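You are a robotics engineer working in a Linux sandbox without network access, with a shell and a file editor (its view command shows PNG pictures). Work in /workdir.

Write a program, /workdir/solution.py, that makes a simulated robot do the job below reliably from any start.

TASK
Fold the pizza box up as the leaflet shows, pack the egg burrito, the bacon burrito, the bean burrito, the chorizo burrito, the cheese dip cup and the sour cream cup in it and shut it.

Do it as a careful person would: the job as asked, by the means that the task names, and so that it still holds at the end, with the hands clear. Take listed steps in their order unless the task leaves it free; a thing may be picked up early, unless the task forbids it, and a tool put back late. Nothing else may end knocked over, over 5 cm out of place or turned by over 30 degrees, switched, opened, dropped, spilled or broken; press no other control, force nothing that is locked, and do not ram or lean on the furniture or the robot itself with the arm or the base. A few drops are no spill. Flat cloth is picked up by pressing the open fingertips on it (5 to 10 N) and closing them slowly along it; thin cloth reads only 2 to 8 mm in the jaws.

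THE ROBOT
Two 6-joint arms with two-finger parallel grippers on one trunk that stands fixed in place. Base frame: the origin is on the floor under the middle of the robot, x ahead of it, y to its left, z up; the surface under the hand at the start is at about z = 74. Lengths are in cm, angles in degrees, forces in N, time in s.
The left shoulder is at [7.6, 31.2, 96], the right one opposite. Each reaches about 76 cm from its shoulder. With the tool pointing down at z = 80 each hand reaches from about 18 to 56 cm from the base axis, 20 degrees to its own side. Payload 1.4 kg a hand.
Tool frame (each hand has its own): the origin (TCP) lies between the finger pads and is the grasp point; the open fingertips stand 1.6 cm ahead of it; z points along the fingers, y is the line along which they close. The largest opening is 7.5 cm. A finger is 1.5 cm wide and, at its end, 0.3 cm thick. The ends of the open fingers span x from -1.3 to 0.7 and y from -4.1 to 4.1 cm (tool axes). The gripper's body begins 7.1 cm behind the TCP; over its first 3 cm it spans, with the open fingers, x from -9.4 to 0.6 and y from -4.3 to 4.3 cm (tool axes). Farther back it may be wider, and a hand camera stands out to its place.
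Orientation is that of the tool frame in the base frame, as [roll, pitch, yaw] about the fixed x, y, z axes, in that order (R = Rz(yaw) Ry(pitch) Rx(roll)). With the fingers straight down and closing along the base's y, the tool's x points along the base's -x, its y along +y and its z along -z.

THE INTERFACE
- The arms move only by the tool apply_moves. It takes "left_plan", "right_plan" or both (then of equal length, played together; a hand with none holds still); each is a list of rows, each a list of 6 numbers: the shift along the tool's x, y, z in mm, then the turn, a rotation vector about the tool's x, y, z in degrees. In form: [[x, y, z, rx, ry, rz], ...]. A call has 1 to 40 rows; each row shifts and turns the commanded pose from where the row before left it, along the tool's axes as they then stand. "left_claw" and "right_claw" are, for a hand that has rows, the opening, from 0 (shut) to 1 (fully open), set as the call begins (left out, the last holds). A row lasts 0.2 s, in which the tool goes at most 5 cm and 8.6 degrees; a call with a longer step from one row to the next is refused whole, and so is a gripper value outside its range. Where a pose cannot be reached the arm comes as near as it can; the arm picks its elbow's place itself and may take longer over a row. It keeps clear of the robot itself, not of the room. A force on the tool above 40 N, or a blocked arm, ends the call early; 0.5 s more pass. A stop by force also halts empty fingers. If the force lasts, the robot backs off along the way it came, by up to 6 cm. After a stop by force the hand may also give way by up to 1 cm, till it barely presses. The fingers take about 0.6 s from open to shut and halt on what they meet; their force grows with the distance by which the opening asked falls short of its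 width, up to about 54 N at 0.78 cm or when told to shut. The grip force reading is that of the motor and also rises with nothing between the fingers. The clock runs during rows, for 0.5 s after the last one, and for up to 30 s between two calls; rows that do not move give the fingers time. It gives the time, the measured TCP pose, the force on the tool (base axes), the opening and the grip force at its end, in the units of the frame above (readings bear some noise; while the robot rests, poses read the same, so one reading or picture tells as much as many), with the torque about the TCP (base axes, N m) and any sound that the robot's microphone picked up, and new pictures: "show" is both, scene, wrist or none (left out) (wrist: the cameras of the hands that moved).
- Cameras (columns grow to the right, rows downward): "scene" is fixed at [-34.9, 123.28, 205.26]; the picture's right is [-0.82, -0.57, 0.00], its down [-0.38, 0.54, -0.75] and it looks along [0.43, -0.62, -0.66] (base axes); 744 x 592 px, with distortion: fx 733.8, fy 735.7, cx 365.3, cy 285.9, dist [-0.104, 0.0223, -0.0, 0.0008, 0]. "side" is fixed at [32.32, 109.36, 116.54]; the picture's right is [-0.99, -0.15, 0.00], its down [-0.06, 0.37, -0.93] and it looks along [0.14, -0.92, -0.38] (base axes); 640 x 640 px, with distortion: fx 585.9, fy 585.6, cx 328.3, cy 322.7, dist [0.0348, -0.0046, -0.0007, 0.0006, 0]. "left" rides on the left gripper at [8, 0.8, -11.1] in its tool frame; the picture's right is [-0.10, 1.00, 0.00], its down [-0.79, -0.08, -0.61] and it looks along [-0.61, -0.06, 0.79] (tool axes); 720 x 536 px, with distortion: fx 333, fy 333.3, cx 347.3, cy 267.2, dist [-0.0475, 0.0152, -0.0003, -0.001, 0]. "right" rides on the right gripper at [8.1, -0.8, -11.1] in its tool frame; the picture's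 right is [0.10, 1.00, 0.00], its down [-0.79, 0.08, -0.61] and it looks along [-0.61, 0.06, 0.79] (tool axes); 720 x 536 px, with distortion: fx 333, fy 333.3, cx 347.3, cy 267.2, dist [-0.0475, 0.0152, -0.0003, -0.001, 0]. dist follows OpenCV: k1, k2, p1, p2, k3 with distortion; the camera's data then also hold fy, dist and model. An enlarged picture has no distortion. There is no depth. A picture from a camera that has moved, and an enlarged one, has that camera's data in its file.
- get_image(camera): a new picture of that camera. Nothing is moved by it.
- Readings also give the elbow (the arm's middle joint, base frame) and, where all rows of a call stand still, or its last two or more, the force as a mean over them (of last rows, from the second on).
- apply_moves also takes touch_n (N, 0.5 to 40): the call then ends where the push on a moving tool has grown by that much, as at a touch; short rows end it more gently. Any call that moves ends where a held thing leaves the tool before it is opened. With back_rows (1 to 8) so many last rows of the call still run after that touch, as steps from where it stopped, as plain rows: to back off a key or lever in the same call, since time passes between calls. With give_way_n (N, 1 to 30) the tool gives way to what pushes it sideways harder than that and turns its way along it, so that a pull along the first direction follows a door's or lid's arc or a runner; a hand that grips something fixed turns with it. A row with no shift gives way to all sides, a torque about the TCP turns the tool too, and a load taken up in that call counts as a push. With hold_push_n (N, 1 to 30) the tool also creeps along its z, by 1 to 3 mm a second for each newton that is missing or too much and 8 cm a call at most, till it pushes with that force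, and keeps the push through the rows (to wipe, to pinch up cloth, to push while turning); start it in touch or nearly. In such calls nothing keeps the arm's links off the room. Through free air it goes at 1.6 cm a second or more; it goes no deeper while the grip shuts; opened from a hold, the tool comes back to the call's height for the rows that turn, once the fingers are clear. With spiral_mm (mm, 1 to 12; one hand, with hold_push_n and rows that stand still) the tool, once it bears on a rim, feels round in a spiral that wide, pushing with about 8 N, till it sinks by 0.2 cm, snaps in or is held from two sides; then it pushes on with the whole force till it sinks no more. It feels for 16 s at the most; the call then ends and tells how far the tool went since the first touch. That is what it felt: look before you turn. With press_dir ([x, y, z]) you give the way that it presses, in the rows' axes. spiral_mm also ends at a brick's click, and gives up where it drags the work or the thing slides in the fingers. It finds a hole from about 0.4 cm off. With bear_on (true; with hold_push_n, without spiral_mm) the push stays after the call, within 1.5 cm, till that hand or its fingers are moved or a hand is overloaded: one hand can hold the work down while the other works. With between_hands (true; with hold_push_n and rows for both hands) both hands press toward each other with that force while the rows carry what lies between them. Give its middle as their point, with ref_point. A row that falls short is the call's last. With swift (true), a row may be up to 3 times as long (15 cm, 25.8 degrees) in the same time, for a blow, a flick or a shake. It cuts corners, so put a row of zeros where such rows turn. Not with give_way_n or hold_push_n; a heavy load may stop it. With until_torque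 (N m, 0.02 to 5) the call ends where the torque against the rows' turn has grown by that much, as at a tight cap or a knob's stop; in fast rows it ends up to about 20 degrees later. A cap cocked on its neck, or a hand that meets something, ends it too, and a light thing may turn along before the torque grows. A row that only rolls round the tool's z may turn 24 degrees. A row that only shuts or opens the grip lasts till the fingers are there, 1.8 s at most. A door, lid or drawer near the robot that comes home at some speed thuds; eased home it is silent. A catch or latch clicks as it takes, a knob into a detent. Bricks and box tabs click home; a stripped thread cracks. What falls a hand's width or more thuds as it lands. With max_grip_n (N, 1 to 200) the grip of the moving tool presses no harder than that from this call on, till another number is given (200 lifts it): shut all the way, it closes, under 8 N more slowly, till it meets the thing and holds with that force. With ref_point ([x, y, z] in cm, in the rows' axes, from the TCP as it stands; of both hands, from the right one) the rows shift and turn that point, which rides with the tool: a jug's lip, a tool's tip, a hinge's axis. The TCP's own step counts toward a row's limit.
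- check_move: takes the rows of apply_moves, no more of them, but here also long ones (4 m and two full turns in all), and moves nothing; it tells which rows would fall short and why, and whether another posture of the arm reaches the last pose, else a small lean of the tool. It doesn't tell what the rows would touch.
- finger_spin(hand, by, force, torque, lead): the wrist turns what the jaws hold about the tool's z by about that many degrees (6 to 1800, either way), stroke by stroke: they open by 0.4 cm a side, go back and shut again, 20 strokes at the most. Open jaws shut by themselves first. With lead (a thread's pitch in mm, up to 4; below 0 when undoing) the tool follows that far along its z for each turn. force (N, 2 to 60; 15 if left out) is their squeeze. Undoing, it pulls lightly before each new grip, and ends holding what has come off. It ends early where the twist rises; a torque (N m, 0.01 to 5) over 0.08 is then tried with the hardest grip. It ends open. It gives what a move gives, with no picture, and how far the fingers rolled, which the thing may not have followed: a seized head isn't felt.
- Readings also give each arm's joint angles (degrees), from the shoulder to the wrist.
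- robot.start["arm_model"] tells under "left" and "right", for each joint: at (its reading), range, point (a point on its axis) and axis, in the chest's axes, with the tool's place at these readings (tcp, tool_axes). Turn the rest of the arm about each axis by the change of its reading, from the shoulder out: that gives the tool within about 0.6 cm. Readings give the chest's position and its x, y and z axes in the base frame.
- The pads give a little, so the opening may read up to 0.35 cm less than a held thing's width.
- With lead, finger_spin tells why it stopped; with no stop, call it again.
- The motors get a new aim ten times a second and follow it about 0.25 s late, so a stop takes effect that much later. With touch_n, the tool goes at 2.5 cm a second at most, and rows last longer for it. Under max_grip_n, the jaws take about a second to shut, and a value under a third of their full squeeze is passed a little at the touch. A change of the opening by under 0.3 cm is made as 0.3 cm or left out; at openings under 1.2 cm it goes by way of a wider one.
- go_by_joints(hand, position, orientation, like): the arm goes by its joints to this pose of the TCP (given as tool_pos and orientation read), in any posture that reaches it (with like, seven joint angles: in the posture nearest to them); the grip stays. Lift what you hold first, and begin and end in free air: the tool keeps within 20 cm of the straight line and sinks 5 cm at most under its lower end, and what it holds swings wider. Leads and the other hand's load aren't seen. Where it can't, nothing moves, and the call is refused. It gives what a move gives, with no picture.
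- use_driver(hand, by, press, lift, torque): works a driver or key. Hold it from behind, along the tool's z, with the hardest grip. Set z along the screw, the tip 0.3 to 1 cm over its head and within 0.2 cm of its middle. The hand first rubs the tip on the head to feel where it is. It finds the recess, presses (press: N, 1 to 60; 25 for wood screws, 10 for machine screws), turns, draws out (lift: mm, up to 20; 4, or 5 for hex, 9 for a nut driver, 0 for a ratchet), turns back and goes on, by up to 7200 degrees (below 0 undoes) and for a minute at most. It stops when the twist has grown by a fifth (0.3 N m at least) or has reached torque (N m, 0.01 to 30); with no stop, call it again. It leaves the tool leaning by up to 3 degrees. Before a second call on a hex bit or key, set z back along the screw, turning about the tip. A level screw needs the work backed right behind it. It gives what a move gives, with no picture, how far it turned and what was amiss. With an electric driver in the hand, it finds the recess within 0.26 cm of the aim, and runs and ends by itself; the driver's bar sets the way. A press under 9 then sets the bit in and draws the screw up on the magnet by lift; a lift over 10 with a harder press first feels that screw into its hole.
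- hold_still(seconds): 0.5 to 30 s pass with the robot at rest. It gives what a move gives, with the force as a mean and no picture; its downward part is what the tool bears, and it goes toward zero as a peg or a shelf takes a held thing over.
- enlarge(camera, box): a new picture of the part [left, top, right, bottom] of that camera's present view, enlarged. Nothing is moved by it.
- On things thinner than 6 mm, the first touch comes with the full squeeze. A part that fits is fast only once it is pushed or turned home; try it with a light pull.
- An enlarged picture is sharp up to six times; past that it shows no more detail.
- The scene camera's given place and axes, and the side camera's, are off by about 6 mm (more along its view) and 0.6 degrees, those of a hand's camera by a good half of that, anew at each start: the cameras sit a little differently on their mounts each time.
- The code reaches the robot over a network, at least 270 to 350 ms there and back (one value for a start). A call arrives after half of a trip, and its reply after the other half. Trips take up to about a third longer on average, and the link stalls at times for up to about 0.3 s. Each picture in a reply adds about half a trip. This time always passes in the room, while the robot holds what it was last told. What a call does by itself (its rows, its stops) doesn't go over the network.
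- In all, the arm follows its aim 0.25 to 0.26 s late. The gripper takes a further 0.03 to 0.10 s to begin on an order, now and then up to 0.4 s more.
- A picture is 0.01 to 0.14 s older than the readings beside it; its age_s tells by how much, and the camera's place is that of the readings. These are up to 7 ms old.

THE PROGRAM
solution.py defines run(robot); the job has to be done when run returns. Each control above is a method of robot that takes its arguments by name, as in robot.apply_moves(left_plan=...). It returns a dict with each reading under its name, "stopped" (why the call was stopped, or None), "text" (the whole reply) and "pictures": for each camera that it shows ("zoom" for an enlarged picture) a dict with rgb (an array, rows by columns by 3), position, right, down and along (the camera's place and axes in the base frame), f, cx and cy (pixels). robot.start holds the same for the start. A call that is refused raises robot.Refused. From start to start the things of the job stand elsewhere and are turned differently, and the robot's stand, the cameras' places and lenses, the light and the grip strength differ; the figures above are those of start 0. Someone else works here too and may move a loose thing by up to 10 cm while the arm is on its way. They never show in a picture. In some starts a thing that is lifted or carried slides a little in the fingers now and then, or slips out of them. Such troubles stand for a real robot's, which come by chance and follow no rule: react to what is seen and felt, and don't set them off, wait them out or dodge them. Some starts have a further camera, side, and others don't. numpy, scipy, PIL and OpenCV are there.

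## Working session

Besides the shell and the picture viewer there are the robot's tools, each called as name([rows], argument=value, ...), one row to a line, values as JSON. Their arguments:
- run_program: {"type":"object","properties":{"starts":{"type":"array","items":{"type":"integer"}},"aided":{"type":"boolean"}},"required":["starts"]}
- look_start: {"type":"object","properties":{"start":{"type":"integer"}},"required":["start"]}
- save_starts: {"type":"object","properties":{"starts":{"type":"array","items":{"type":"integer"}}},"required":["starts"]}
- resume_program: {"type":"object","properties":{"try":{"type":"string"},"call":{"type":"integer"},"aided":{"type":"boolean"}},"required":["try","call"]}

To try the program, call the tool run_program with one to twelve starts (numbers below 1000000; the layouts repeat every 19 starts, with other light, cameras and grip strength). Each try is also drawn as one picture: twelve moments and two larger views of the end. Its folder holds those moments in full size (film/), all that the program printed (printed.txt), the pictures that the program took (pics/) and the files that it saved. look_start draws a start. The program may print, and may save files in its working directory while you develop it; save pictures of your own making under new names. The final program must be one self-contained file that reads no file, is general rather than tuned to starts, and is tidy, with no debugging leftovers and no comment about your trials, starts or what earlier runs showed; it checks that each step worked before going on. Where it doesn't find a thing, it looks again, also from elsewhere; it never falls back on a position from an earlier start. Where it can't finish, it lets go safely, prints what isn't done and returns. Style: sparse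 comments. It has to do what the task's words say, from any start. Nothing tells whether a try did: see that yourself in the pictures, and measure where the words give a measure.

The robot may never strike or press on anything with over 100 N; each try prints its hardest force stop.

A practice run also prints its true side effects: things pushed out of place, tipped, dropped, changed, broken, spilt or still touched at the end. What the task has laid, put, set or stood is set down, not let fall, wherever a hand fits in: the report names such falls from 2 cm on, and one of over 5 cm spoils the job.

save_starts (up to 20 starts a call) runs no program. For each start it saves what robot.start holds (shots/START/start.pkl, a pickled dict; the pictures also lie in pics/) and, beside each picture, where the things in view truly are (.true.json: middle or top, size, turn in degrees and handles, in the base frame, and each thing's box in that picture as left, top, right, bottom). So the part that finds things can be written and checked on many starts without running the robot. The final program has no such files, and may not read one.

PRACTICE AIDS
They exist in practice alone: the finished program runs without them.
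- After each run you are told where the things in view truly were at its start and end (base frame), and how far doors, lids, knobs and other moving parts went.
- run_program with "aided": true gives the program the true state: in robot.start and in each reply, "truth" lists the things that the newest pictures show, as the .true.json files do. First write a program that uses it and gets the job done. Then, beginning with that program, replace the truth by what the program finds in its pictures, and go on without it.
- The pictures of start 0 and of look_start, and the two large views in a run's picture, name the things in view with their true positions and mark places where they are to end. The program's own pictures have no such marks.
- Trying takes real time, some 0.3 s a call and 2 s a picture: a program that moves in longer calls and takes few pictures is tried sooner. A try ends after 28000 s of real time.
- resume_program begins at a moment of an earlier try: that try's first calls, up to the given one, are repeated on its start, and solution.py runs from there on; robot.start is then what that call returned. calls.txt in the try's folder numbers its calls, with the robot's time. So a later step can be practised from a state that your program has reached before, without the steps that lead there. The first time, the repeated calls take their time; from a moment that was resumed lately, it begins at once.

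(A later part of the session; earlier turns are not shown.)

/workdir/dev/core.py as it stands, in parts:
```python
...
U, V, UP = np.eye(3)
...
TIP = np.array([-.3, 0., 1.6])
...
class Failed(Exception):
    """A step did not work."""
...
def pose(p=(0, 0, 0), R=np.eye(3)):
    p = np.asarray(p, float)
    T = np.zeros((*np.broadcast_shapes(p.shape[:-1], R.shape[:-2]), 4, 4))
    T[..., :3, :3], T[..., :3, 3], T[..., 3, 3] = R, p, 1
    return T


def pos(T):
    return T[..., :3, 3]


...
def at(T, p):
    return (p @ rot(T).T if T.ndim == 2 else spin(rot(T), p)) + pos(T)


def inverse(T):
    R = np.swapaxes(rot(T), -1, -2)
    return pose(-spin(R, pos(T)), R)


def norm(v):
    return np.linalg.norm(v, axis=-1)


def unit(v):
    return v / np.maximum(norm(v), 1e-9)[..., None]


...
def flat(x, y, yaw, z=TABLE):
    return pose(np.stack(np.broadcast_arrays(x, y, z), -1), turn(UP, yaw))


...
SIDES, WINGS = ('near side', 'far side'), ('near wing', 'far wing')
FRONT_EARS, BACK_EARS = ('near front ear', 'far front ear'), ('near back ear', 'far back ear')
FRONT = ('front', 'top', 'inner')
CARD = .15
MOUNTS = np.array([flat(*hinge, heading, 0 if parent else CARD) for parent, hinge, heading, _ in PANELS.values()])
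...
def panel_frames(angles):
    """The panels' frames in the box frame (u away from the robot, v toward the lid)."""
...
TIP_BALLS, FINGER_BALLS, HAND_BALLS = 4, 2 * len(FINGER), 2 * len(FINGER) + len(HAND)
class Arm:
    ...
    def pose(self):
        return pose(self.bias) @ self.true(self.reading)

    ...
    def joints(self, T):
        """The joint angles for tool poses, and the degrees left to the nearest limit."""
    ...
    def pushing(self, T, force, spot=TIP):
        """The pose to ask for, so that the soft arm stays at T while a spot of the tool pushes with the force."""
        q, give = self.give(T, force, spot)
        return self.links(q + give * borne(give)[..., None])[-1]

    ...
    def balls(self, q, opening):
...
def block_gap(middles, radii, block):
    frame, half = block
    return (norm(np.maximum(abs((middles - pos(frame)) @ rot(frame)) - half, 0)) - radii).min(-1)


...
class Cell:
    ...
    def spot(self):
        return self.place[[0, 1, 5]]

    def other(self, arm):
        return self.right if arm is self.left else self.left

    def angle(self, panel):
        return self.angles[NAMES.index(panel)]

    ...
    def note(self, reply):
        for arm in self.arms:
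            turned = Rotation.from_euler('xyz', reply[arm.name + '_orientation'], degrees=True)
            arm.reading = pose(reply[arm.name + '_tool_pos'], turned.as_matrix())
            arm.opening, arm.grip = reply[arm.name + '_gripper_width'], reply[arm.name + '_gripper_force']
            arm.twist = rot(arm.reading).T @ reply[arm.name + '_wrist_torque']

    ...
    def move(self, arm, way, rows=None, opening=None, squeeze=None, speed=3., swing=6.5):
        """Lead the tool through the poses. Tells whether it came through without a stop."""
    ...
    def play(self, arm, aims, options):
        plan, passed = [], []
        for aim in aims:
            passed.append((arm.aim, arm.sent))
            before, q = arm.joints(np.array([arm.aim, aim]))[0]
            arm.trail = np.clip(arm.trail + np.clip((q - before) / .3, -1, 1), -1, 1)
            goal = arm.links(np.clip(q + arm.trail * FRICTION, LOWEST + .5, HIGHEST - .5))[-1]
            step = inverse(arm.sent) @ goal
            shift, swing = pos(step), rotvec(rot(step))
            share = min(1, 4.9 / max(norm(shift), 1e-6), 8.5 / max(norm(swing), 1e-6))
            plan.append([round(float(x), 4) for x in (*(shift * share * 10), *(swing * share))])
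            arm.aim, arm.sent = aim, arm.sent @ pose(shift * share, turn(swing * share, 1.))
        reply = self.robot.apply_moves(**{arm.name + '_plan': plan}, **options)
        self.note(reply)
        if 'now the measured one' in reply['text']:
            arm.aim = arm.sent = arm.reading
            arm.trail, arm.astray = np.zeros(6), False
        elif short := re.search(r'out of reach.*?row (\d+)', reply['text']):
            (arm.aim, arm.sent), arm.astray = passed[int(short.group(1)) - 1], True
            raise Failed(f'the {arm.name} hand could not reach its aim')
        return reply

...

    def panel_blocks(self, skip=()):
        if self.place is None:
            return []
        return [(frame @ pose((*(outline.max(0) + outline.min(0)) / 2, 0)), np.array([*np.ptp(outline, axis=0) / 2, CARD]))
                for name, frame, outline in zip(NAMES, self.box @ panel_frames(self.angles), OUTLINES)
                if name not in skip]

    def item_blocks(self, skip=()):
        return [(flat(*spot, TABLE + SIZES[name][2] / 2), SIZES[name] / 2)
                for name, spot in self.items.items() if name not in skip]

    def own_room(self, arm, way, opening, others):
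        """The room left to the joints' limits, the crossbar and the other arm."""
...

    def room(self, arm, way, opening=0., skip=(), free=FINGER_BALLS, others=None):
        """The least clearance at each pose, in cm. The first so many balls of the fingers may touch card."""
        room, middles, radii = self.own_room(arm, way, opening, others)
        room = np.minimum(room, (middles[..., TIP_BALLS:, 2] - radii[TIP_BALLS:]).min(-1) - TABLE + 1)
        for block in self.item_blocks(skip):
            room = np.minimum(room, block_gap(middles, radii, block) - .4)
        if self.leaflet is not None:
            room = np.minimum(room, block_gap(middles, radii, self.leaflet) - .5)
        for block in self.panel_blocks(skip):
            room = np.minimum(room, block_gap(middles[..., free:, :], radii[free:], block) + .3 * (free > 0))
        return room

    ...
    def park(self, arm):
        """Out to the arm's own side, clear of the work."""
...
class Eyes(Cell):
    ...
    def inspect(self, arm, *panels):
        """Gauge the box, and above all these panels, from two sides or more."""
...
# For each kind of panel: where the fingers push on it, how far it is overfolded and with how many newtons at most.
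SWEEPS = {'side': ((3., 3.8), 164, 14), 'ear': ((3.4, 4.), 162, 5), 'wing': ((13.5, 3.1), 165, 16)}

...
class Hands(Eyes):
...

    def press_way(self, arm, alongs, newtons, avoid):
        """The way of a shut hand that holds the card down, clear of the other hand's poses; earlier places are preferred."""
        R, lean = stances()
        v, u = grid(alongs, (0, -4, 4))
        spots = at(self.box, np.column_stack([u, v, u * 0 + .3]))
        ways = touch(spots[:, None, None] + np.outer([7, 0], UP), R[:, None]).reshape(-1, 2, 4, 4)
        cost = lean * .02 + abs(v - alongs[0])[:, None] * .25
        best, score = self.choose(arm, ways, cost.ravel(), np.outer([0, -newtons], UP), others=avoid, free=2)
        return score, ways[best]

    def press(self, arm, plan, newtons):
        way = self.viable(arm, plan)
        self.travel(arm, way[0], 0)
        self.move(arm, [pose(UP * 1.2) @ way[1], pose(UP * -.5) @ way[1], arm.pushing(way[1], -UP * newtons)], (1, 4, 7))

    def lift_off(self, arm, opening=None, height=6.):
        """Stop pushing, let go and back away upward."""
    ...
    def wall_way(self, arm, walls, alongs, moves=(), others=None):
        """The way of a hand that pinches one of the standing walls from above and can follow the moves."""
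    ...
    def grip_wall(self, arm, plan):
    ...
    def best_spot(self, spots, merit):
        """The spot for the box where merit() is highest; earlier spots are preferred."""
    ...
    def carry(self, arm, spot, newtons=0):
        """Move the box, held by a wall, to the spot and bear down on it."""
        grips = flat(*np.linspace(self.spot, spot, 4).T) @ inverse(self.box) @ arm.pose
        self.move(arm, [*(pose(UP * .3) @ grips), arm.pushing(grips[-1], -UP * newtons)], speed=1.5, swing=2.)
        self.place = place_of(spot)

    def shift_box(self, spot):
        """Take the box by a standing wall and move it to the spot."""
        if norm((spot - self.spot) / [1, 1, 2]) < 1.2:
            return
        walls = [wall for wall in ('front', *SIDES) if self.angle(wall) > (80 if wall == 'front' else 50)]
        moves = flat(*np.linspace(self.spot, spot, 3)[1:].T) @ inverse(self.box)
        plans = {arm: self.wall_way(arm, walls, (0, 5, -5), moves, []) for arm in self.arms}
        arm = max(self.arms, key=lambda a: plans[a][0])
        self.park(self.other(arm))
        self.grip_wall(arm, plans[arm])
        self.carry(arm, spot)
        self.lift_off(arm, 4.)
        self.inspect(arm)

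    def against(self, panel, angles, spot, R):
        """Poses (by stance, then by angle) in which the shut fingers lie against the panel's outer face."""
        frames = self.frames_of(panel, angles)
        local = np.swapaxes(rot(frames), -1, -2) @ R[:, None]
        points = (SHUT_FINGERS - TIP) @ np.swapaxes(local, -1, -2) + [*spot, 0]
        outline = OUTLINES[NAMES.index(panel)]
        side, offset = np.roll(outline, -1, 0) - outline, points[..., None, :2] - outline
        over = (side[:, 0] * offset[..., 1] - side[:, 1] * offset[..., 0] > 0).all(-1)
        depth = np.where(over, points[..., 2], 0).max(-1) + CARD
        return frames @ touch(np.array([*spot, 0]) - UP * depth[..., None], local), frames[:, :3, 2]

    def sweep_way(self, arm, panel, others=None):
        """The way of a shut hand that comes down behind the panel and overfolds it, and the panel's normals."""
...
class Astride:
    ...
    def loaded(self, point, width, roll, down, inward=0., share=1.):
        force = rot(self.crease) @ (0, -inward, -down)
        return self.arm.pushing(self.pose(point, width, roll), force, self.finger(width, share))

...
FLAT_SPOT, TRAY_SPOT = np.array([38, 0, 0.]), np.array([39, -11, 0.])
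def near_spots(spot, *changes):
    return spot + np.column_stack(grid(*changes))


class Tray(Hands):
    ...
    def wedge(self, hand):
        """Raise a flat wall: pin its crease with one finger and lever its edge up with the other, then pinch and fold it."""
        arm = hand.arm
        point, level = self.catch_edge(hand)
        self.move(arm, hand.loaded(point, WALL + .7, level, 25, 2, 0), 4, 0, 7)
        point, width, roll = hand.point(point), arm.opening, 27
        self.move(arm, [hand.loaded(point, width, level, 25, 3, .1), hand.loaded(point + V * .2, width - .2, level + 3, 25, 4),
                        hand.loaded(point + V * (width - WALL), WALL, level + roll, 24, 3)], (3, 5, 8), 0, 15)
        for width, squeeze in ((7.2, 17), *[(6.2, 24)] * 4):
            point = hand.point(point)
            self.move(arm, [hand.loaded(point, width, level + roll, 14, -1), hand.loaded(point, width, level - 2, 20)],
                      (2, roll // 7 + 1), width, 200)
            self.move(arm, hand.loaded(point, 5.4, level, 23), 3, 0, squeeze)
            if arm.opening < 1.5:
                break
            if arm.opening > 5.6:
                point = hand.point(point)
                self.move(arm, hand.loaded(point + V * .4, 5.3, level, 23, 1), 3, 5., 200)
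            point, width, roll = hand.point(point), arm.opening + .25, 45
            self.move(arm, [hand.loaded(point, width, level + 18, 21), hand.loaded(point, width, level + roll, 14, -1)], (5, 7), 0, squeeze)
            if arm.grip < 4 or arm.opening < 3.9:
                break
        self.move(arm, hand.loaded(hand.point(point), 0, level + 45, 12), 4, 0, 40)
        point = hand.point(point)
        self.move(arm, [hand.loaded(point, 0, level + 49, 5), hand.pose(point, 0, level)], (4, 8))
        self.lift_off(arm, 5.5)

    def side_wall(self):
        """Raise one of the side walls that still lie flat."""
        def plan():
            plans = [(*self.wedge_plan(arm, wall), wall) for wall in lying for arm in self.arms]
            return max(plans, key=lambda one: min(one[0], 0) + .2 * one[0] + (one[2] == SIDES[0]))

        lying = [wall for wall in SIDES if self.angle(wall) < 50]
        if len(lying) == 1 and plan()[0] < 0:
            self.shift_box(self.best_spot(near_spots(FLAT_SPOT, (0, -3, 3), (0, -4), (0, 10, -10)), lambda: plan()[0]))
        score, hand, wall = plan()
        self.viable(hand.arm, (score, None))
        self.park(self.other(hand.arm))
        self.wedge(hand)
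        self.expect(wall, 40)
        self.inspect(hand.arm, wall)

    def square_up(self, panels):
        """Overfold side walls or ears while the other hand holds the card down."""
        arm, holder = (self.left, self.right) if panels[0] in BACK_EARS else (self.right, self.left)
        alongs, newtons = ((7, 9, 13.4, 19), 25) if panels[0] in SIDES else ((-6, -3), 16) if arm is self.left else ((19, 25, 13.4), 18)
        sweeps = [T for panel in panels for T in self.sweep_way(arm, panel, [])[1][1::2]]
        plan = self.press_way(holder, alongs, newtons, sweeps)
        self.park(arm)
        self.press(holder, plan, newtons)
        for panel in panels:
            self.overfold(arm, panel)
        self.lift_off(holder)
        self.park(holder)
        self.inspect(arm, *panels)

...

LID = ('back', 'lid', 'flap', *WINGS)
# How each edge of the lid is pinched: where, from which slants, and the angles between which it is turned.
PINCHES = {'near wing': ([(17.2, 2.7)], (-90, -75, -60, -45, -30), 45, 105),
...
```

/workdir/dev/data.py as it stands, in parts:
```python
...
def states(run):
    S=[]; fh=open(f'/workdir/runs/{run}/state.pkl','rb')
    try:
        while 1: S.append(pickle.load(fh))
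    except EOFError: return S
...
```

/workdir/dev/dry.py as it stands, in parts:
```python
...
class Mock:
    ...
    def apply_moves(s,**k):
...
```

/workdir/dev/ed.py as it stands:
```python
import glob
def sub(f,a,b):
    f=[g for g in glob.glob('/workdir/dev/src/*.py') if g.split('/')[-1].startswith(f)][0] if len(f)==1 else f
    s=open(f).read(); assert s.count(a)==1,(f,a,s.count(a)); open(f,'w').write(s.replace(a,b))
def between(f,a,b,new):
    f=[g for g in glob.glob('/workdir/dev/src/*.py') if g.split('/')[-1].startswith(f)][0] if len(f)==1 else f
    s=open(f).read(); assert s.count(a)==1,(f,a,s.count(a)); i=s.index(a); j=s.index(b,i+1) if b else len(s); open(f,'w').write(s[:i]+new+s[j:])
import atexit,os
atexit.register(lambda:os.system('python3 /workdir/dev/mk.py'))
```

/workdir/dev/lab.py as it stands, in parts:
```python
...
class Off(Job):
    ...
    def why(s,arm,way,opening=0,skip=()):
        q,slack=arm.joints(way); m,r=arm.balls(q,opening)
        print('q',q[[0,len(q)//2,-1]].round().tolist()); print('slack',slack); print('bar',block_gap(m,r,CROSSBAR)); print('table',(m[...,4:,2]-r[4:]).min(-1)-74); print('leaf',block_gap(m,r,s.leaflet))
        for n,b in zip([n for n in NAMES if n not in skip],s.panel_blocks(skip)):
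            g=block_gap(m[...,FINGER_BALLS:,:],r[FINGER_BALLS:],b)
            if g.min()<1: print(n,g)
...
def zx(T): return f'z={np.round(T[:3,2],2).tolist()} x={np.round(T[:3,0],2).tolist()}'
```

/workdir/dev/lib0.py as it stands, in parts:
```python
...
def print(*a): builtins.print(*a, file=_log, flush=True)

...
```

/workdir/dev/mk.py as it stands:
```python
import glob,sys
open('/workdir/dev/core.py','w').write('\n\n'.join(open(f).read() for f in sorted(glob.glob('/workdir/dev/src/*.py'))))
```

```bash
cd /workdir; dev/lg 074_start10 120:400 'STEP|LOOK|AIM|PRINT|TXT|STOP|GAVE|choose|press|overfold' | cut -c1-170 | awk '/overfold</{if(c++%3)next}1' | head -70; dev/lg 074_start3 80:140 'STEP|LOOK|AIM|PRINT|TXT|STOP|GAVE|choose|spot|carry' | cut -c1-170 | head -30
```

```text
== 074_start10
#136 LOOK r [(264, 14), (232, 31)] [38.7 -5.1 5.4] b=[-0. 0. 0.1] fs=7 ns=73 | TRUE [38.2 -4.3 7. ] t0 fs=7 ns=72
STEP raising the side walls #136 t=355 cpu=45
 choose wedge_plan l -75.9 z=[0.0, -0.5, -0.86] x=[-0.11, 0.86, -0.5]
 choose wedge_plan r -62.2 z=[-0.09, 0.49, -0.86] x=[-0.05, 0.86, 0.5]
 choose wall_way l 1.5 z=[0.0, 0.0, -1.0] x=[-0.09, 1.0, 0.0]
 choose wall_way r 0.7 z=[0.0, 0.0, -1.0] x=[0.09, -1.0, 0.0]
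#139 AIM l [(125, 22)] [38.6 -5.2 5.7] b=[0. 0. -0.2] fs=6 ns=72 | TRUE [38.2 -4.3 7. ] t0 fs=7 ns=72
#149 LOOK l [(257, 14), (265, 1)] [35.8 -4. -0.7] b=[0. -0. -0.] fs=6 ns=72 | TRUE [35.1 -3.4 0. ] t0 ns=73
 choose wedge_plan l -4.7 z=[-0.05, -0.5, -0.86] x=[-0.02, 0.87, -0.5]
 choose wedge_plan r 0.0 z=[-0.05, 0.09, -0.99] x=[0.02, 1.0, 0.09]
#153 AIM r [(94, 2)] [35.3 -4.2 -1.5] b=[0. 0. -0.] fs=6 ns=73 | TRUE [35.1 -3.4 0. ] t0 fs=7
#187 LOOK r [(301, 1), (273, 2)] [41.2 -4.1 -1.6] b=[0. 0. 0.1] fs=67 ns=73 | TRUE [40.7 -3. 0. ] t0 fs=66 ns=72
STEP moving the box #187 t=491 cpu=53
 choose wall_way l 2.5 z=[0.0, 0.0, -1.0] x=[0.03, 1.0, 0.0]
 choose wall_way r 2.5 z=[0.0, 0.0, -1.0] x=[-0.03, -1.0, 0.0]
#190 AIM l [(120, 22)] [41.1 -3.9 -1.2] b=[0. -0. -0.2] fs=66 ns=72 | TRUE [40.7 -3. 0. ] t0 fs=66 ns=72
#200 LOOK l [(239, 0), (214, 5)] [38.4 -0.3 -2.1] b=[-0. -0. 0.] fs=66 ns=73 | TRUE [37.7 0.3 -1. ] t0 fs=66 ns=73
STEP squaring the side walls #200 t=523 cpu=55
 choose sweep_way r 1.8 z=[-0.25, 0.43, -0.87] x=[-0.06, -0.9, -0.43]
 choose sweep_way r 2.7 z=[0.25, 0.43, -0.87] x=[-0.97, 0.06, -0.25]
 choose press_way l 1.4 z=[-0.0, -0.21, -0.98] x=[-1.0, 0.0, -0.0]
#202 press<square_up l tip=[4.3 7.4 0.1] F=[-1.3 -0.2 -24.1] w=0.00 g=43
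 choose sweep_way r 1.8 z=[-0.25, 0.43, -0.87] x=[-0.06, -0.9, -0.43]
#205 AIM r [(108, 2)] [38.1 0.1 -2.2] b=[0. -0. -0.2] fs=66 ns=72 | TRUE [37.7 0.3 -1. ] t0 fs=66 ns=72
#206 settle<overfold r tip=[-15.3 -3.3 2.6] F=[-0.6 1.1 -1.6] w=0.00 g=42
#207 settle<overfold r tip=[-15.6 -3.2 2.5] F=[-0.7 0.5 -0.6] w=0.00 g=43
#208 settle<overfold r tip=[-15.7 -3.1 2.9] F=[-0.9 0.9 -1.8] w=0.00 g=42
#209 overfold<square_up r tip=[-13.3 -2.7 3.3] F=[0.1 1.8 -3.7] w=0.00 g=43
#212 overfold<square_up r tip=[-10.8 -3.3 4. ] F=[0.8 0.8 -1.3] w=0.00 g=43
#215 overfold<square_up r tip=[-8.8 -3.4 3.3] F=[2.5 1.3 -0.6] w=0.00 g=42
#218 overfold<square_up r tip=[-8.2 -3.5 3.1] F=[4.5 1.9 -2.3] w=0.00 g=42
#221 overfold<square_up r tip=[-7.9 -3.5 2.8] F=[5.7 1.9 -3.8] w=0.00 g=42
#224 overfold<square_up r tip=[-7.8 -3.5 2.7] F=[6.5 1.8 -5.8] w=0.00 g=42
#227 overfold<square_up r tip=[-7.7 -3.5 2.6] F=[5.4 2.1 -10.6] w=0.00 g=43
#230 overfold<square_up r tip=[-7.5 -3.5 2.4] F=[5.9 1.9 -12.2] w=0.00 g=42
#231 lift_off<overfold r tip=[-8.4 -3.5 3.3] F=[1.3 0.8 -3.9] w=0.00 g=43
#232 lift_off<overfold r tip=[-7.4 -3.3 9.2] F=[0.3 -0.3 -0.6] w=0.00 g=42
 choose sweep_way r 2.7 z=[0.25, 0.43, -0.87] x=[-0.97, 0.06, -0.25]
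#234 AIM r [(45, 6)] [38.6 0.1 -2.3] b=[-0. 0. -0.] fs=66 ns=90 | TRUE [37.8 0.3 -1. ] t0 fs=66 ns=84
#235 settle<overfold r tip=[16.4 -3.5 2.3] F=[0.3 1.2 0. ] w=0.00 g=42
#236 settle<overfold r tip=[15.9 -3.3 1.9] F=[0.1 0.8 0.7] w=0.00 g=43
#237 settle<overfold r tip=[15.7 -3. 2.2] F=[-0.1 0.3 1.5] w=0.00 g=43
#238 settle<overfold r tip=[15.6 -3.1 2.2] F=[-0.2 0.2 1.5] w=0.00 g=43
#241 overfold<square_up r tip=[12. -3.1 3.5] F=[-1.2 0.4 0.8] w=0.00 g=42
#244 overfold<square_up r tip=[11.4 -3.3 3.8] F=[-4.5 0.4 0.4] w=0.00 g=42
#247 overfold<square_up r tip=[10. -3.3 3.9] F=[-7.1 0.8 -0.1] w=0.00 g=42
#250 overfold<square_up r tip=[9.3 -3.3 3.9] F=[-8.6 1.9 -3.4] w=0.00 g=42
#253 overfold<square_up r tip=[9.2 -3.3 3.9] F=[-8.9 1.8 -3.3] w=0.00 g=42
#256 overfold<square_up r tip=[9. -3.3 3.8] F=[-8.8 2.3 -5.5] w=0.00 g=42
 TXT 258 ['stopped in row 2 (right hand): the arm was blocked (hand on something outside); the commanded pose is now the measured one']
#259 lift_off<overfold r tip=[10.4 -3.1 4.3] F=[0. 0. -0.] w=0.00 g=43
#260 lift_off<overfold r tip=[9.4 -3.6 10.1] F=[1.4 0.6 1.8] w=0.00 g=42
#268 LOOK r [(285, 16), (256, 5)] [35.8 1. -11.5] b=[-0. 0. 0.] fs=66 ns=85 | TRUE [35.4 1.8 -10. ] t0 fs=66 ns=83
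STEP squaring the side walls #268 t=649 cpu=71
 choose sweep_way r 2.9 z=[0.17, 0.3, -0.94] x=[-0.96, 0.27, -0.09]
 choose press_way l 1.8 z=[0.0, 0.0, -1.0] x=[-1.0, 0.0, 0.0]
#271 press<square_up l tip=[-2.2 6.3 2.5] F=[-1.5 -1.5 -37.1] w=0.00 g=43
 choose sweep_way r 2.7 z=[0.0, 0.34, -0.94] x=[-0.87, 0.47, 0.17]
#273 AIM r [(102, 2)] [35.9 1.2 -11.4] b=[-0. -0. 0.] fs=66 ns=85 | TRUE [35.4 1.8 -10. ] t0 fs=66 ns=83
#274 settle<overfold r tip=[13.4 -3.7 2. ] F=[1.6 0.3 1. ] w=0.00 g=38
#275 settle<overfold r tip=[14.4 -3.2 2.5] F=[1.5 0.2 1.1] w=0.00 g=39
#276 overfold<square_up r tip=[11.1 -3.8 1.7] F=[1.9 0.4 1.9] w=0.00 g=38
#279 overfold<square_up r tip=[9.8 -3.2 4.2] F=[1.8 0.8 1.7] w=0.00 g=38
#282 overfold<square_up r tip=[7.5 -3. 3.4] F=[1.7 0.6 1.2] w=0.00 g=38
#285 overfold<square_up r tip=[6.1 -2.9 1.3] F=[1.4 0.3 1. ] w=0.00 g=38
#286 lift_off<overfold r tip=[4.8 -3.9 0.5] F=[0.9 0.3 0.7] w=0.00 g=39
#287 lift_off<overfold r tip=[5. -3.9 7.5] F=[1.7 1.1 1. ] w=0.00 g=39
#295 LOOK r [(238, 12), (197, 31)] [29. 3.7 -22.3] b=[0. -0. -0.1] fs=65 ns=83 | TRUE [28.5 4.1 -21. ] t0 ns=82
STEP folding the front ears #295 t=714 cpu=81
== 074_start3
#82 AIM r [(115, 2)] [37.5 -8.5 -2.3] b=[0. -0. 0.] | TRUE [37.5 -8.5 -2. ] t0
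 TXT 83 ['the right forearm leant on something, up to 5 N']
 TXT 84 ['the right forearm leant on something, up to 4 N']
 TXT 101 ['stopped in row 4 (right hand): the arm was blocked; the commanded pose is now the measured one']
#101 wedge<side_wall r tip=[14.5 -7.1 2.3] F=[0. 0. 0.] w=0.25 g=31 STOP
#109 LOOK r [(283, 3), (278, 20)] [44.3 -7.2 -0.9] b=[-0. -0. -0.1] fs=74 | TRUE [43.9 -7.2 0. ] t0 fs=74
STEP raising the side walls #109 t=287 cpu=61
 choose wedge_plan l -5.3 z=[0.04, -0.5, -0.86] x=[0.04, 0.87, -0.5]
 choose wedge_plan r -0.6 z=[0.05, 0.34, -0.94] x=[0.0, -0.94, -0.34]
 spot [38. 0. 10.]
 choose wall_way l -81.7 z=[-0.01, -0.57, -0.82] x=[-0.01, -0.82, 0.57]
 choose wall_way r -45.8 z=[0.0, 0.0, -1.0] x=[0.02, 1.0, 0.0]
PRINT raising the side walls: the right hand has no room
#116 LOOK r [(375, 34), (280, 5)] [44.5 -7.3 -0.7] b=[0. 0. 0.] fs=77 | TRUE [43.9 -7.2 0. ] t0
STEP raising the side walls #116 t=314 cpu=65
 choose wedge_plan l -5.3 z=[0.04, -0.5, -0.86] x=[0.04, 0.87, -0.5]
 choose wedge_plan r -0.6 z=[0.05, 0.17, -0.98] x=[0.0, 0.98, 0.17]
 spot [38. 0. 10.]
 choose wall_way l -83.4 z=[-0.01, -0.57, -0.82] x=[-0.01, -0.82, 0.57]
 choose wall_way r -45.8 z=[0.0, 0.0, -1.0] x=[0.01, 1.0, 0.0]
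PRINT raising the side walls: the right hand has no room
#121 LOOK r [(375, 34), (283, 4)] [44.5 -7.3 -0.7] b=[0. 0. 0.] fs=77 | TRUE [43.9 -7.2 0. ] t0
STEP raising the side walls #121 t=336 cpu=69
 choose wedge_plan l -5.3 z=[0.04, -0.5, -0.86] x=[0.04, 0.87, -0.5]
 choose wedge_plan r -0.6 z=[0.05, 0.17, -0.98] x=[0.0, 0.98, 0.17]
 spot [38. 0. 10.]
 choose wall_way l -83.4 z=[-0.01, -0.57, -0.82] x=[-0.01, -0.82, 0.57]
 choose wall_way r -45.8 z=[0.0, 0.0, -1.0] x=[0.01, 1.0, 0.0]
PRINT raising the side walls: the right hand has no room
```

```bash
cd /workdir; dev/lg 074_start10 153:183 | cut -c1-150; dev/lg 074_start3 80:106 | cut -c1-150; dev/lg 074_start10 268:272 '' 'xxxx' | cut -c1-150
```

```text
== 074_start10
#153 AIM r [(94, 2)] [35.3 -4.2 -1.5] b=[0. 0. -0.] fs=6 ns=73 | TRUE [35.1 -3.4 0. ] t0 fs=7
#154 catch_edge<wedge r tip=[13.8 -3.1 1.2] F=[1. 0.4 1.6] w=6.49 g=0
#155 catch_edge<wedge r tip=[13.8 -3. 0.9] F=[1. 1.9 -4.7] w=6.46 g=0
#156 catch_edge<wedge r tip=[13.4 -3. 0.9] F=[-3.2 0.2 -2.6] w=6.49 g=1
#157 catch_edge<wedge r tip=[12.9 -3. 0.9] F=[-3.8 0.4 -2.9] w=6.49 g=2
#158 catch_edge<wedge r tip=[12.3 -3.1 1. ] F=[-4.3 0.6 -3. ] w=6.53 g=2
#159 catch_edge<wedge r tip=[11.9 -3.2 1. ] F=[-4.4 0.8 -3.4] w=6.53 g=1
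#160 catch_edge<wedge r tip=[11.8 -3.5 -0.1] F=[-1.5 0.9 -21.1] w=6.46 g=0
#161 catch_edge<wedge r tip=[11.7 -3.6 -0.1] F=[-1.8 0.9 -21.5] w=6.46 g=0
#162 catch_edge<wedge r tip=[11.7 -3.6 -0.1] F=[-2. 0.8 -21.1] w=6.46 g=0
#163 catch_edge<wedge r tip=[11.7 -3.6 -0.2] F=[-2.1 0.7 -21. ] w=6.46 g=0
#164 catch_edge<wedge r tip=[11.7 -3.7 -0.2] F=[-2. 0.8 -20.9] w=6.46 g=0
#165 wedge<side_wall r tip=[11.7 -3.6 -0.2] F=[-1.9 0.7 -20.7] w=6.32 g=8
#166 wedge<side_wall r tip=[11.4 -3.7 1.3] F=[-0.9 -0.2 -11.4] w=4.73 g=0
#167 wedge<side_wall r tip=[13.4 -4.1 0.1] F=[3. 1.7 -17.7] w=7.17 g=0
#168 wedge<side_wall r tip=[13.1 -4. 0.1] F=[1.4 1.2 -20. ] w=5.30 g=0
#169 wedge<side_wall r tip=[12.2 -4. 2.2] F=[3.3 1. -11.3] w=4.86 g=14
#170 wedge<side_wall r tip=[14.9 -3.9 0.1] F=[1.9 0.9 -17.1] w=6.15 g=0
#171 wedge<side_wall r tip=[14.3 -3.8 0.2] F=[1.7 0.7 -19.8] w=4.93 g=19
#172 wedge<side_wall r tip=[13.5 -3.9 2.3] F=[3.8 1.5 -12.5] w=4.56 g=20
#173 wedge<side_wall r tip=[16.4 -3.8 0. ] F=[1.8 0.8 -16.7] w=6.26 g=0
#174 wedge<side_wall r tip=[15.9 -3.7 0.1] F=[1.7 0.7 -19.5] w=4.86 g=16
#175 wedge<side_wall r tip=[15. -3.9 2.3] F=[5.3 2.5 -13.6] w=3.98 g=13
#176 wedge<side_wall r tip=[18.3 -4. 0. ] F=[1.7 0.9 -16.8] w=6.22 g=0
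#177 wedge<side_wall r tip=[17.7 -4.2 0.1] F=[1.7 1.4 -19.9] w=4.42 g=16
#178 wedge<side_wall r tip=[15.7 -4.1 0.8] F=[4.9 0.9 -11.4] w=1.19 g=23
#179 wedge<side_wall r tip=[15.4 -4.2 0.6] F=[4.7 2.4 -12.2] w=0.95 g=32
#180 wedge<side_wall r tip=[15.6 -4.4 0.8] F=[0.7 0.6 -0.2] w=0.24 g=29
#181 lift_off<wedge r tip=[15.9 -4.5 0.7] F=[0.8 0.5 -0. ] w=0.24 g=29
#182 set_grip<lift_off r tip=[16.1 -4.6 0.7] F=[0.8 0.7 -0.2] w=5.54 g=0
#183 lift_off<wedge r tip=[16.1 -4.7 6.3] F=[0.3 0.3 1. ] w=5.54 g=0
== 074_start3
#80 set_grip<travel r tip=[-10.4 -37.9 20.5] F=[0.1 0.1 -1.4] w=6.52 g=0
#82 AIM r [(115, 2)] [37.5 -8.5 -2.3] b=[0. -0. 0.] | TRUE [37.5 -8.5 -2. ] t0
 TXT 83 ['the right forearm leant on something, up to 5 N']
#83 catch_edge<wedge r tip=[14. -6.9 2.8] F=[0.2 0.5 -2.2] w=6.52 g=0
 TXT 84 ['the right forearm leant on something, up to 4 N']
#84 catch_edge<wedge r tip=[13.7 -7. 1. ] F=[0. 0.5 -4.8] w=6.48 g=0
#85 catch_edge<wedge r tip=[12.2 -7.1 1.1] F=[-2.8 0.1 -3.7] w=6.52 g=1
#86 catch_edge<wedge r tip=[11.9 -7.3 0.2] F=[-2.2 -0.4 -23.4] w=6.48 g=0
#87 catch_edge<wedge r tip=[11.9 -7.3 0.2] F=[-2.3 -0.4 -23.1] w=6.48 g=0
#88 catch_edge<wedge r tip=[11.8 -7.3 0.1] F=[-2.6 -0.5 -23.3] w=6.48 g=0
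#89 catch_edge<wedge r tip=[11.8 -7.4 0.1] F=[-2.4 -0.4 -23. ] w=6.48 g=0
#90 wedge<side_wall r tip=[11.9 -7.3 0.2] F=[-2.6 -0.4 -23.4] w=6.30 g=7
#91 wedge<side_wall r tip=[11.2 -7.4 1.2] F=[-1.6 -0.8 -12.5] w=4.14 g=0
#92 wedge<side_wall r tip=[13.3 -7.8 0.4] F=[1.9 0.3 -19.7] w=7.16 g=0
#93 wedge<side_wall r tip=[12.7 -7.6 0.3] F=[1.3 -0.2 -21.5] w=5.15 g=16
#94 wedge<side_wall r tip=[11.7 -7.6 2.2] F=[1.1 -0.6 -10.4] w=4.90 g=12
#95 wedge<side_wall r tip=[14.2 -7.6 0.3] F=[1.2 -0.3 -18.1] w=6.19 g=0
#96 wedge<side_wall r tip=[13.9 -7.6 0.4] F=[1.1 -0.4 -21.3] w=5.00 g=23
#97 wedge<side_wall r tip=[12.9 -7.6 2.5] F=[3.7 0.4 -13.8] w=4.18 g=19
#98 wedge<side_wall r tip=[16. -7.4 0.3] F=[1.3 -0.5 -17.9] w=6.19 g=0
#99 wedge<side_wall r tip=[15.6 -7.3 0.4] F=[1.1 -0.8 -20.9] w=4.97 g=20
#100 wedge<side_wall r tip=[14.5 -7.3 2.6] F=[6.2 1.3 -16.3] w=3.71 g=13
 TXT 101 ['stopped in row 4 (right hand): the arm was blocked; the commanded pose is now the measured one']
#101 wedge<side_wall r tip=[14.5 -7.1 2.3] F=[0. 0. 0.] w=0.25 g=31 STOP
#102 wedge<side_wall r tip=[16.8 -6.8 2.7] F=[-1.6 0.7 -3.5] w=0.22 g=35
#103 lift_off<wedge r tip=[17. -6.9 2.8] F=[0.2 0.3 -0. ] w=0.22 g=35
#104 set_grip<lift_off r tip=[17. -6.9 3. ] F=[0.3 0.4 -0.4] w=5.51 g=0
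#105 lift_off<wedge r tip=[16.4 -7.1 7.3] F=[0.5 -0.1 4.4] w=5.51 g=0
== 074_start10
#268 LOOK r [(285, 16), (256, 5)] [35.8 1. -11.5] b=[-0. 0. 0.] fs=66 ns=85 | TRUE [35.4 1.8 -10. ] t0 fs=66 ns=83
STEP squaring the side walls #268 t=649 cpu=71
 choose sweep_way r 2.9 z=[0.17, 0.3, -0.94] x=[-0.96, 0.27, -0.09]
 choose press_way l 1.8 z=[0.0, 0.0, -1.0] x=[-1.0, 0.0, 0.0]
#269 travel<park r tip=[0.1 -48.5 21.4] F=[2.8 0.5 -1.8] w=7.45 g=0
#270 travel<press l tip=[-1.3 5.9 14.5] F=[0.5 -5. -35.8] w=0.00 g=42
#271 press<square_up l tip=[-2.2 6.3 2.5] F=[-1.5 -1.5 -37.1] w=0.00 g=43
 choose sweep_way r 2.7 z=[0.0, 0.34, -0.94] x=[-0.87, 0.47, 0.17]
#272 travel<overfold r tip=[13.6 -3.4 6.5] F=[2.2 0.2 1.8] w=0.00 g=38
```

```bash
cd /workdir; awk '/^# 25[789] |^# 26[012] /{p=1} /^# 263 /{p=0} p' runs/074_start10/text.txt | grep -E '^#|left_tool_pos|left_contact|stopped' | cut -c1-160; dev/lg 074_start3 76:83 | cut -c1-150;  awk '/^# 83 /{p=1} /^# 84 /{p=0} p' runs/074_start3/text.txt | grep -E 'right' | cut -c1-160; dev/py - <<'EOF'
from data import *
from lab import *
S=[x for x in states('074_start3') if x[1]==83][0][2]
s=Off((0,0,0)); s.__dict__.update(S); s.left,s.right=s.arms
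print(pos(s.leaflet[0]), at(s.leaflet[0],np.array([[-15.5,-21.3,0],[-15.5,21.3,0],[15.5,-21.3,0],[15.5,21.3,0]])))
s.why(s.right,s.right.pose[None],6.5)
m,r=s.right.balls(s.right.joints(s.right.pose)[0],6.5); print(np.column_stack([m,r])[14:])
EOF
ls runs/074_start3/film
```

```text
# 257 apply_moves t: 622.8
left_tool_pos: [41.32, 9.01, 75.42]
left_contact_force: [-1.8, 1.4, 29.9]
# 258 apply_moves t: 624.5
left_tool_pos: [40.93, 8.68, 76.01]
left_contact_force: [0.9, -0.2, 1.9]
stopped in row 2 (right hand): the arm was blocked (hand on something outside); the commanded pose is now the measured one
# 259 apply_moves t: 625.9
left_tool_pos: [40.95, 8.69, 76.0]
left_contact_force: [0.9, -0.1, 1.1]
# 260 apply_moves t: 627.6
left_tool_pos: [40.95, 8.69, 76.0]
left_contact_force: [-0.4, -0.4, 1.2]
# 261 apply_moves t: 629.1
left_tool_pos: [43.76, 6.5, 83.48]
left_contact_force: [-2.4, 0.6, -2.0]
# 262 apply_moves t: 630.4
left_tool_pos: [43.39, 7.27, 89.42]
left_contact_force: [-2.9, 0.3, -2.4]
== 074_start3
#76 transfer<set_aside l tip=[-14.2 64.1 1.7] F=[0.3 -0.3 0.3] w=4.28 g=8
#77 set_grip<transfer l tip=[-14.2 64. 1.6] F=[0.4 -0.3 1.1] w=6.26 g=0
#78 transfer<set_aside l tip=[-13.9 64. 8.7] F=[0.1 -0. -0. ] w=6.26 g=0
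STEP raising the side walls #78 t=211 cpu=58
 choose wedge_plan l -61.8 z=[0.03, -0.5, -0.86] x=[0.06, 0.86, -0.5]
 choose wedge_plan r -37.6 z=[0.05, -0.09, -0.99] x=[-0.04, -1.0, 0.09]
 choose wedge_plan l -65.8 z=[-0.06, -0.5, -0.86] x=[-0.0, -0.87, 0.5]
 choose wedge_plan r -0.1 z=[-0.05, 0.0, -1.0] x=[0.04, 1.0, 0.0]
#80 set_grip<travel r tip=[-10.4 -37.9 20.5] F=[0.1 0.1 -1.4] w=6.52 g=0
#82 AIM r [(115, 2)] [37.5 -8.5 -2.3] b=[0. -0. 0.] | TRUE [37.5 -8.5 -2. ] t0
 TXT 83 ['the right forearm leant on something, up to 5 N']
#83 catch_edge<wedge r tip=[14. -6.9 2.8] F=[0.2 0.5 -2.2] w=6.52 g=0
 TXT 84 ['the right forearm leant on something, up to 4 N']
right_tool_pos: [51.28, -15.48, 77.88]
right_orientation: [-168.6, 0.5, 88.3]
right_contact_force: [0.8, 0.2, 1.7]
right_wrist_torque: [-0.04, 0.07, 0.0]
right_gripper_width: 6.52
right_gripper_force: 0.0
right_joint angles: [11.9, 66.6, 0.0, 48.7, 75.9, 87.8, 103.4]
right_elbow: [31.7, -24.6, 106.5]
right joints allow a turn about the tool's z of: [10.0, -30.0]
the right forearm leant on something, up to 5 N
[61.6  1.3 87.4] [[ 56.1 -20.7  74. ]
 [ 51.6  21.7  74. ]
 [ 71.5 -19.1 100.8]
 [ 67.1  23.3 100.8]]
q [[11.0, 66.0, 49.0, 76.0, 87.0, 103.0], [11.0, 66.0, 49.0, 76.0, 87.0, 103.0], [11.0, 66.0, 49.0, 76.0, 87.0, 103.0]]
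slack [5.6]
bar [9.]
table [5.2]
leaf [1.2]
[[ 55.7 -23.7  86.6   2. ]
 [ 50.2 -23.5  87.7   2. ]
 [ 55.8 -20.3  86.7   2. ]
 [ 50.3 -20.1  87.7   2. ]
 [ 55.9 -16.9  86.7   2. ]
 [ 50.4 -16.7  87.8   2. ]
 [ 53.6 -20.3  90.1   3.8]
 [ 54.5 -20.3  94.7   3.8]
 [ 53.9 -11.9  89.7   1.3]
 [ 53.4  -6.6  90.4   2.7]
 [ 55.9 -20.1 102.    4.4]
 [ 59.2 -19.4  94.    4.4]
 [ 31.6 -24.9 106.8   5.2]
 [ 36.7 -23.9 110.9   4.6]
 [ 41.2 -23.  108.9   4.8]
 [ 44.8 -22.3 107.2   4.8]
 [ 48.3 -21.6 105.5   4.8]
 [ 51.9 -20.8 103.8   4.8]
 [ 17.8 -27.6 100.5   5. ]
 [ 22.3 -26.8 102.5   5. ]
 [ 26.8 -25.9 104.6   5. ]]
00_0s.png
01_20s.png
02_57s.png
03_91s.png
04_122s.png
05_165s.png
06_209s.png
07_248s.png
08_299s.png
09_390s.png
10_458s.png
11_541s.png
```

```bash
cd /workdir; dev/py - <<'EOF'
from ed import *
between('4',"        reply = self.robot.apply_moves(","        elif short :=",'''        holding = norm(pos(self.other(arm).aim) - pos(self.other(arm).reading)) > 2
        reply = self.robot.apply_moves(**{arm.name + '_plan': plan}, **options)
        self.note(reply)
        if 'now the measured one' in reply['text']:
            for each in self.arms:
                each.aim = each.sent = each.reading
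                each.trail, each.astray = np.zeros(6), False
            if holding:
                raise Failed('a stop made both hands give way')
''')
sub('4',"def room(self, arm, way, opening=0., skip=(), free=FINGER_BALLS, others=None):","def room(self, arm, way, opening=0., skip=(), free=FINGER_BALLS, others=None, blocks=()):")
sub('4',"""        for block in self.item_blocks(skip):
            room = np.minimum(room, block_gap(middles, radii, block) - .4)
        if self.leaflet is not None:
            room = np.minimum(room, block_gap(middles, radii, self.leaflet) - .5)
""","""        for block in [*self.item_blocks(skip), *blocks]:
            room = np.minimum(room, block_gap(middles, radii, block) - .4)
        if self.leaflet is not None:
            room = np.minimum(room, block_gap(middles, radii * 1.3, self.leaflet) - .4)
""")
between('4',"    def panel_blocks(","    def item_blocks(",'''    def panel_blocks(self, skip=(), angles=None):
        if self.place is None:
            return []
        frames = self.box @ panel_frames(self.angles if angles is None else angles)
        return [(frame @ pose((*(outline.max(0) + outline.min(0)) / 2, 0)), np.array([*np.ptp(outline, axis=0) / 2, CARD]))
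                for name, frame, outline in zip(NAMES, frames, OUTLINES) if name not in skip]

''')
sub('6',"def press_way(self, arm, alongs, newtons, avoid):","def press_way(self, arm, alongs, newtons, avoid=(), blocks=()):")
sub('6',"np.outer([0, -newtons], UP), others=avoid, free=2)","np.outer([0, -newtons], UP), others=avoid, free=2, blocks=blocks)")
sub('6',"""        self.move(arm, [pose(UP * 1.2) @ way[1], pose(UP * -.5) @ way[1], arm.pushing(way[1], -UP * newtons)], (1, 4, 7))
""","""        self.move(arm, [pose(UP * 1.2) @ way[1], pose(UP * -.5) @ way[1], arm.pushing(way[1], -UP * newtons)], (1, 4, 7))
        return way[1]
""")
sub('6',"SWEEPS = {'side': ((3., 3.8), 164, 14)","SWEEPS = {'side': ((3., 4.3), 164, 16)")
between('6',"    def shift_box(","    def against(",'''    def drag(self, shift):
        """Slide the card over the table under the fingertips."""
        plans = {arm: self.press_way(arm, (4, 0, 9, 20), 10) for arm in self.arms}
        arm = max(self.arms, key=lambda a: min(plans[a][0], self.own_room(a, pose(shift) @ plans[a][1][1], 0, [])[0]))
        self.park(self.other(arm))
        start = self.press(arm, plans[arm], 10)
        self.move(arm, arm.pushing(pose(shift) @ start, unit(shift) * 4.3 - UP * 10), speed=.8)
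        self.place[:2] += pos(arm.pose)[:2] - pos(start)[:2]
        self.lift_off(arm)
        self.inspect(arm)

    def shift_box(self, spot):
        """Take the box by a standing wall and move it to the spot; with no wall to take, drag it."""
        if norm((spot - self.spot) / [1, 1, 2]) < 1.2:
            return
        walls = [wall for wall in ('front', *SIDES) if self.angle(wall) > (80 if wall == 'front' else 55)]
        moves = flat(*np.linspace(self.spot, spot, 3)[1:].T) @ inverse(self.box)
        plans = {arm: self.wall_way(arm, walls, (0, 5, -5), moves, []) if walls else (-99, None) for arm in self.arms}
        arm = max(self.arms, key=lambda a: plans[a][0])
        if plans[arm][0] < -20:
            return self.drag((spot - self.spot) * [1, 1, 0])
        self.park(self.other(arm))
        self.grip_wall(arm, plans[arm])
        self.carry(arm, spot)
        self.lift_off(arm, 4.)
        self.inspect(arm)

''')
sub('7',"""        if len(lying) == 1 and plan()[0] < 0:
            self.shift_box(self.best_spot(near_spots(FLAT_SPOT, (0, -3, 3), (0, -4), (0, 10, -10)), lambda: plan()[0]))
""","""        if plan()[0] < -2:
            yaws = (0, 10, -10) if len(lying) == 1 else self.spot[2:]
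            self.shift_box(self.best_spot(near_spots(FLAT_SPOT, (0, -2.5, 2.5, -5, 5), (0, -4), yaws), lambda: plan()[0]))
""")
sub('7',"""        for width, squeeze in ((7.2, 17), *[(6.2, 24)] * 4):
            point = hand.point(point)
            self.move(arm, [hand.loaded(point, width, level + roll, 14, -1), hand.loaded(point, width, level - 2, 20)],
                      (2, roll // 7 + 1), width, 200)
""","""        home = point[1]
        for width, squeeze in ((7.2, 17), *[(6.2, 24)] * 4):
            point = hand.point(point)
            back = V * np.clip(point[1] - home + roll / 40, 0, 2.5)
            self.move(arm, [hand.loaded(point - back, width, level + roll, 14, -1), hand.loaded(point - back, width, level - 2, 20)],
                      (2, roll // 7 + 1), width, 200)
            point = hand.point(point)
""")
sub('7',"""        plan = self.press_way(holder, alongs, newtons, sweeps)
""","""        swept = [block for angle in (105, 130, 155) for block in self.panel_blocks(
            ['base', *FRONT, *LID], np.where(np.isin(NAMES, panels), angle, self.angles))]
        plan = self.press_way(holder, alongs, newtons, sweeps, swept)
""")
sub('8',"LID = ('back', 'lid', 'flap', *WINGS)\n","")
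sub('1',"FRONT = ('front', 'top', 'inner')\n","FRONT, LID = ('front', 'top', 'inner'), ('back', 'lid', 'flap', *WINGS)\n")
EOF
dev/py - <<'EOF'
from lab import *
for place,foot in (((38,0,0),(60,0,0)),((36,0,0),(51,0,0)),((34,0,0),(51,0,0)),((40,0,10),(60,0,0)),((36,-3,-6),(60,0,0)),((38,0,0),(55,0,0))):
  for panels in (SIDES,SIDES[:1],SIDES[1:],FRONT_EARS):
    s=Off(place,foot=foot,near_side=74,far_side=74)
    P=[s.sweep_way(s.right,p,[]) for p in panels]
    swept = [block for angle in (105, 130, 155) for block in s.panel_blocks(['base', *FRONT, *LID], np.where(np.isin(NAMES, panels), angle, s.angles))]
    sc,w=s.press_way(s.left,(7,9,13.4,19) if panels[0] in SIDES else (19,25,13.4),25,[T for x in P for T in x[1][1::2]],swept); print(place,foot[0],panels[0][:9],len(panels),[round(x[0],1) for x in P],'press',round(sc,1),at(inverse(s.box)@w[1],TIP),zx(w[1]))
EOF
```

```text
(38, 0, 0) 60 near side 2 [np.float64(2.0), np.float64(2.8)] press 0.5 [0.  9.  0.3] z=[-0.0, -0.41, -0.91] x=[-0.87, 0.46, -0.2]
(38, 0, 0) 60 near side 1 [np.float64(2.0)] press 1.0 [4.  7.  0.3] z=[0.2, -0.35, -0.91] x=[-0.98, -0.04, -0.2]
(38, 0, 0) 60 far side 1 [np.float64(2.8)] press 1.8 [-4.   7.   0.3] z=[0.0, 0.0, -1.0] x=[-0.87, -0.5, 0.0]
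(38, 0, 0) 60 near fron 2 [np.float64(2.0), np.float64(2.4)] press 1.8 [ 0.  19.   0.3] z=[0.0, 0.0, -1.0] x=[-0.5, 0.87, 0.0]
(36, 0, 0) 51 near side 2 [np.float64(1.4), np.float64(0.8)] press -0.2 [-0.  13.4  0.3] z=[0.1, -0.18, -0.98] x=[-0.99, -0.01, -0.1]
(36, 0, 0) 51 near side 1 [np.float64(1.4)] press -0.1 [ 4.  13.4  0.3] z=[0.18, -0.1, -0.98] x=[-0.98, -0.01, -0.18]
(36, 0, 0) 51 far side 1 [np.float64(0.8)] press 1.4 [-4.   7.   0.3] z=[0.1, -0.18, -0.98] x=[-0.51, -0.86, 0.1]
(36, 0, 0) 51 near fron 2 [np.float64(1.6), np.float64(0.2)] press 1.8 [-0.  19.   0.3] z=[0.0, 0.0, -1.0] x=[0.0, 1.0, 0.0]
(34, 0, 0) 51 near side 2 [np.float64(-0.2), np.float64(2.3)] press -0.6 [ 0.  13.4  0.3] z=[-0.0, -0.21, -0.98] x=[-0.87, -0.49, 0.1]
(34, 0, 0) 51 near side 1 [np.float64(-0.2)] press -0.1 [ 4.  13.4  0.3] z=[0.18, -0.1, -0.98] x=[-0.98, -0.01, -0.18]
(34, 0, 0) 51 far side 1 [np.float64(2.3)] press 1.5 [-4.   7.   0.3] z=[0.0, 0.0, -1.0] x=[-0.5, -0.87, 0.0]
(34, 0, 0) 51 near fron 2 [np.float64(-0.3), np.float64(1.5)] press 1.8 [ 0.  19.   0.3] z=[0.0, 0.0, -1.0] x=[-0.0, -1.0, 0.0]
(40, 0, 10) 60 near side 2 [np.float64(2.4), np.float64(2.6)] press 1.0 [-0.   7.   0.3] z=[0.1, -0.18, -0.98] x=[-0.99, -0.01, -0.1]
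(40, 0, 10) 60 near side 1 [np.float64(2.4)] press 1.5 [4.  7.  0.3] z=[0.18, -0.1, -0.98] x=[-0.98, -0.01, -0.18]
(40, 0, 10) 60 far side 1 [np.float64(2.6)] press 1.4 [-0.   7.   0.3] z=[0.1, -0.18, -0.98] x=[-0.99, -0.01, -0.1]
(40, 0, 10) 60 near fron 2 [np.float64(2.5), np.float64(1.4)] press 1.8 [ 4.  19.   0.3] z=[0.0, 0.0, -1.0] x=[0.0, 1.0, 0.0]
(36, -3, -6) 60 near side 2 [np.float64(1.3), np.float64(2.8)] press -0.2 [-0.  13.4  0.3] z=[0.1, -0.18, -0.98] x=[-0.99, -0.01, -0.1]
(36, -3, -6) 60 near side 1 [np.float64(1.3)] press -0.2 [ 4.  13.4  0.3] z=[0.1, -0.18, -0.98] x=[-0.99, -0.01, -0.1]
(36, -3, -6) 60 far side 1 [np.float64(2.8)] press 1.8 [-4.   7.   0.3] z=[0.0, 0.0, -1.0] x=[-0.87, -0.5, 0.0]
(36, -3, -6) 60 near fron 2 [np.float64(0.1), np.float64(2.3)] press 1.8 [-0.  19.   0.3] z=[0.0, 0.0, -1.0] x=[0.0, 1.0, 0.0]
(38, 0, 0) 55 near side 2 [np.float64(2.0), np.float64(2.3)] press 0.5 [0.  9.  0.3] z=[-0.0, -0.41, -0.91] x=[-0.87, 0.46, -0.2]
(38, 0, 0) 55 near side 1 [np.float64(2.0)] press 1.0 [4.  7.  0.3] z=[0.2, -0.35, -0.91] x=[-0.98, -0.04, -0.2]
(38, 0, 0) 55 far side 1 [np.float64(2.3)] press 1.6 [-4.   7.   0.3] z=[0.0, 0.0, -1.0] x=[-0.5, -0.87, 0.0]
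(38, 0, 0) 55 near fron 2 [np.float64(2.0), np.float64(1.5)] press 1.8 [ 0.  19.   0.3] z=[0.0, 0.0, -1.0] x=[-0.87, -0.5, 0.0]
```

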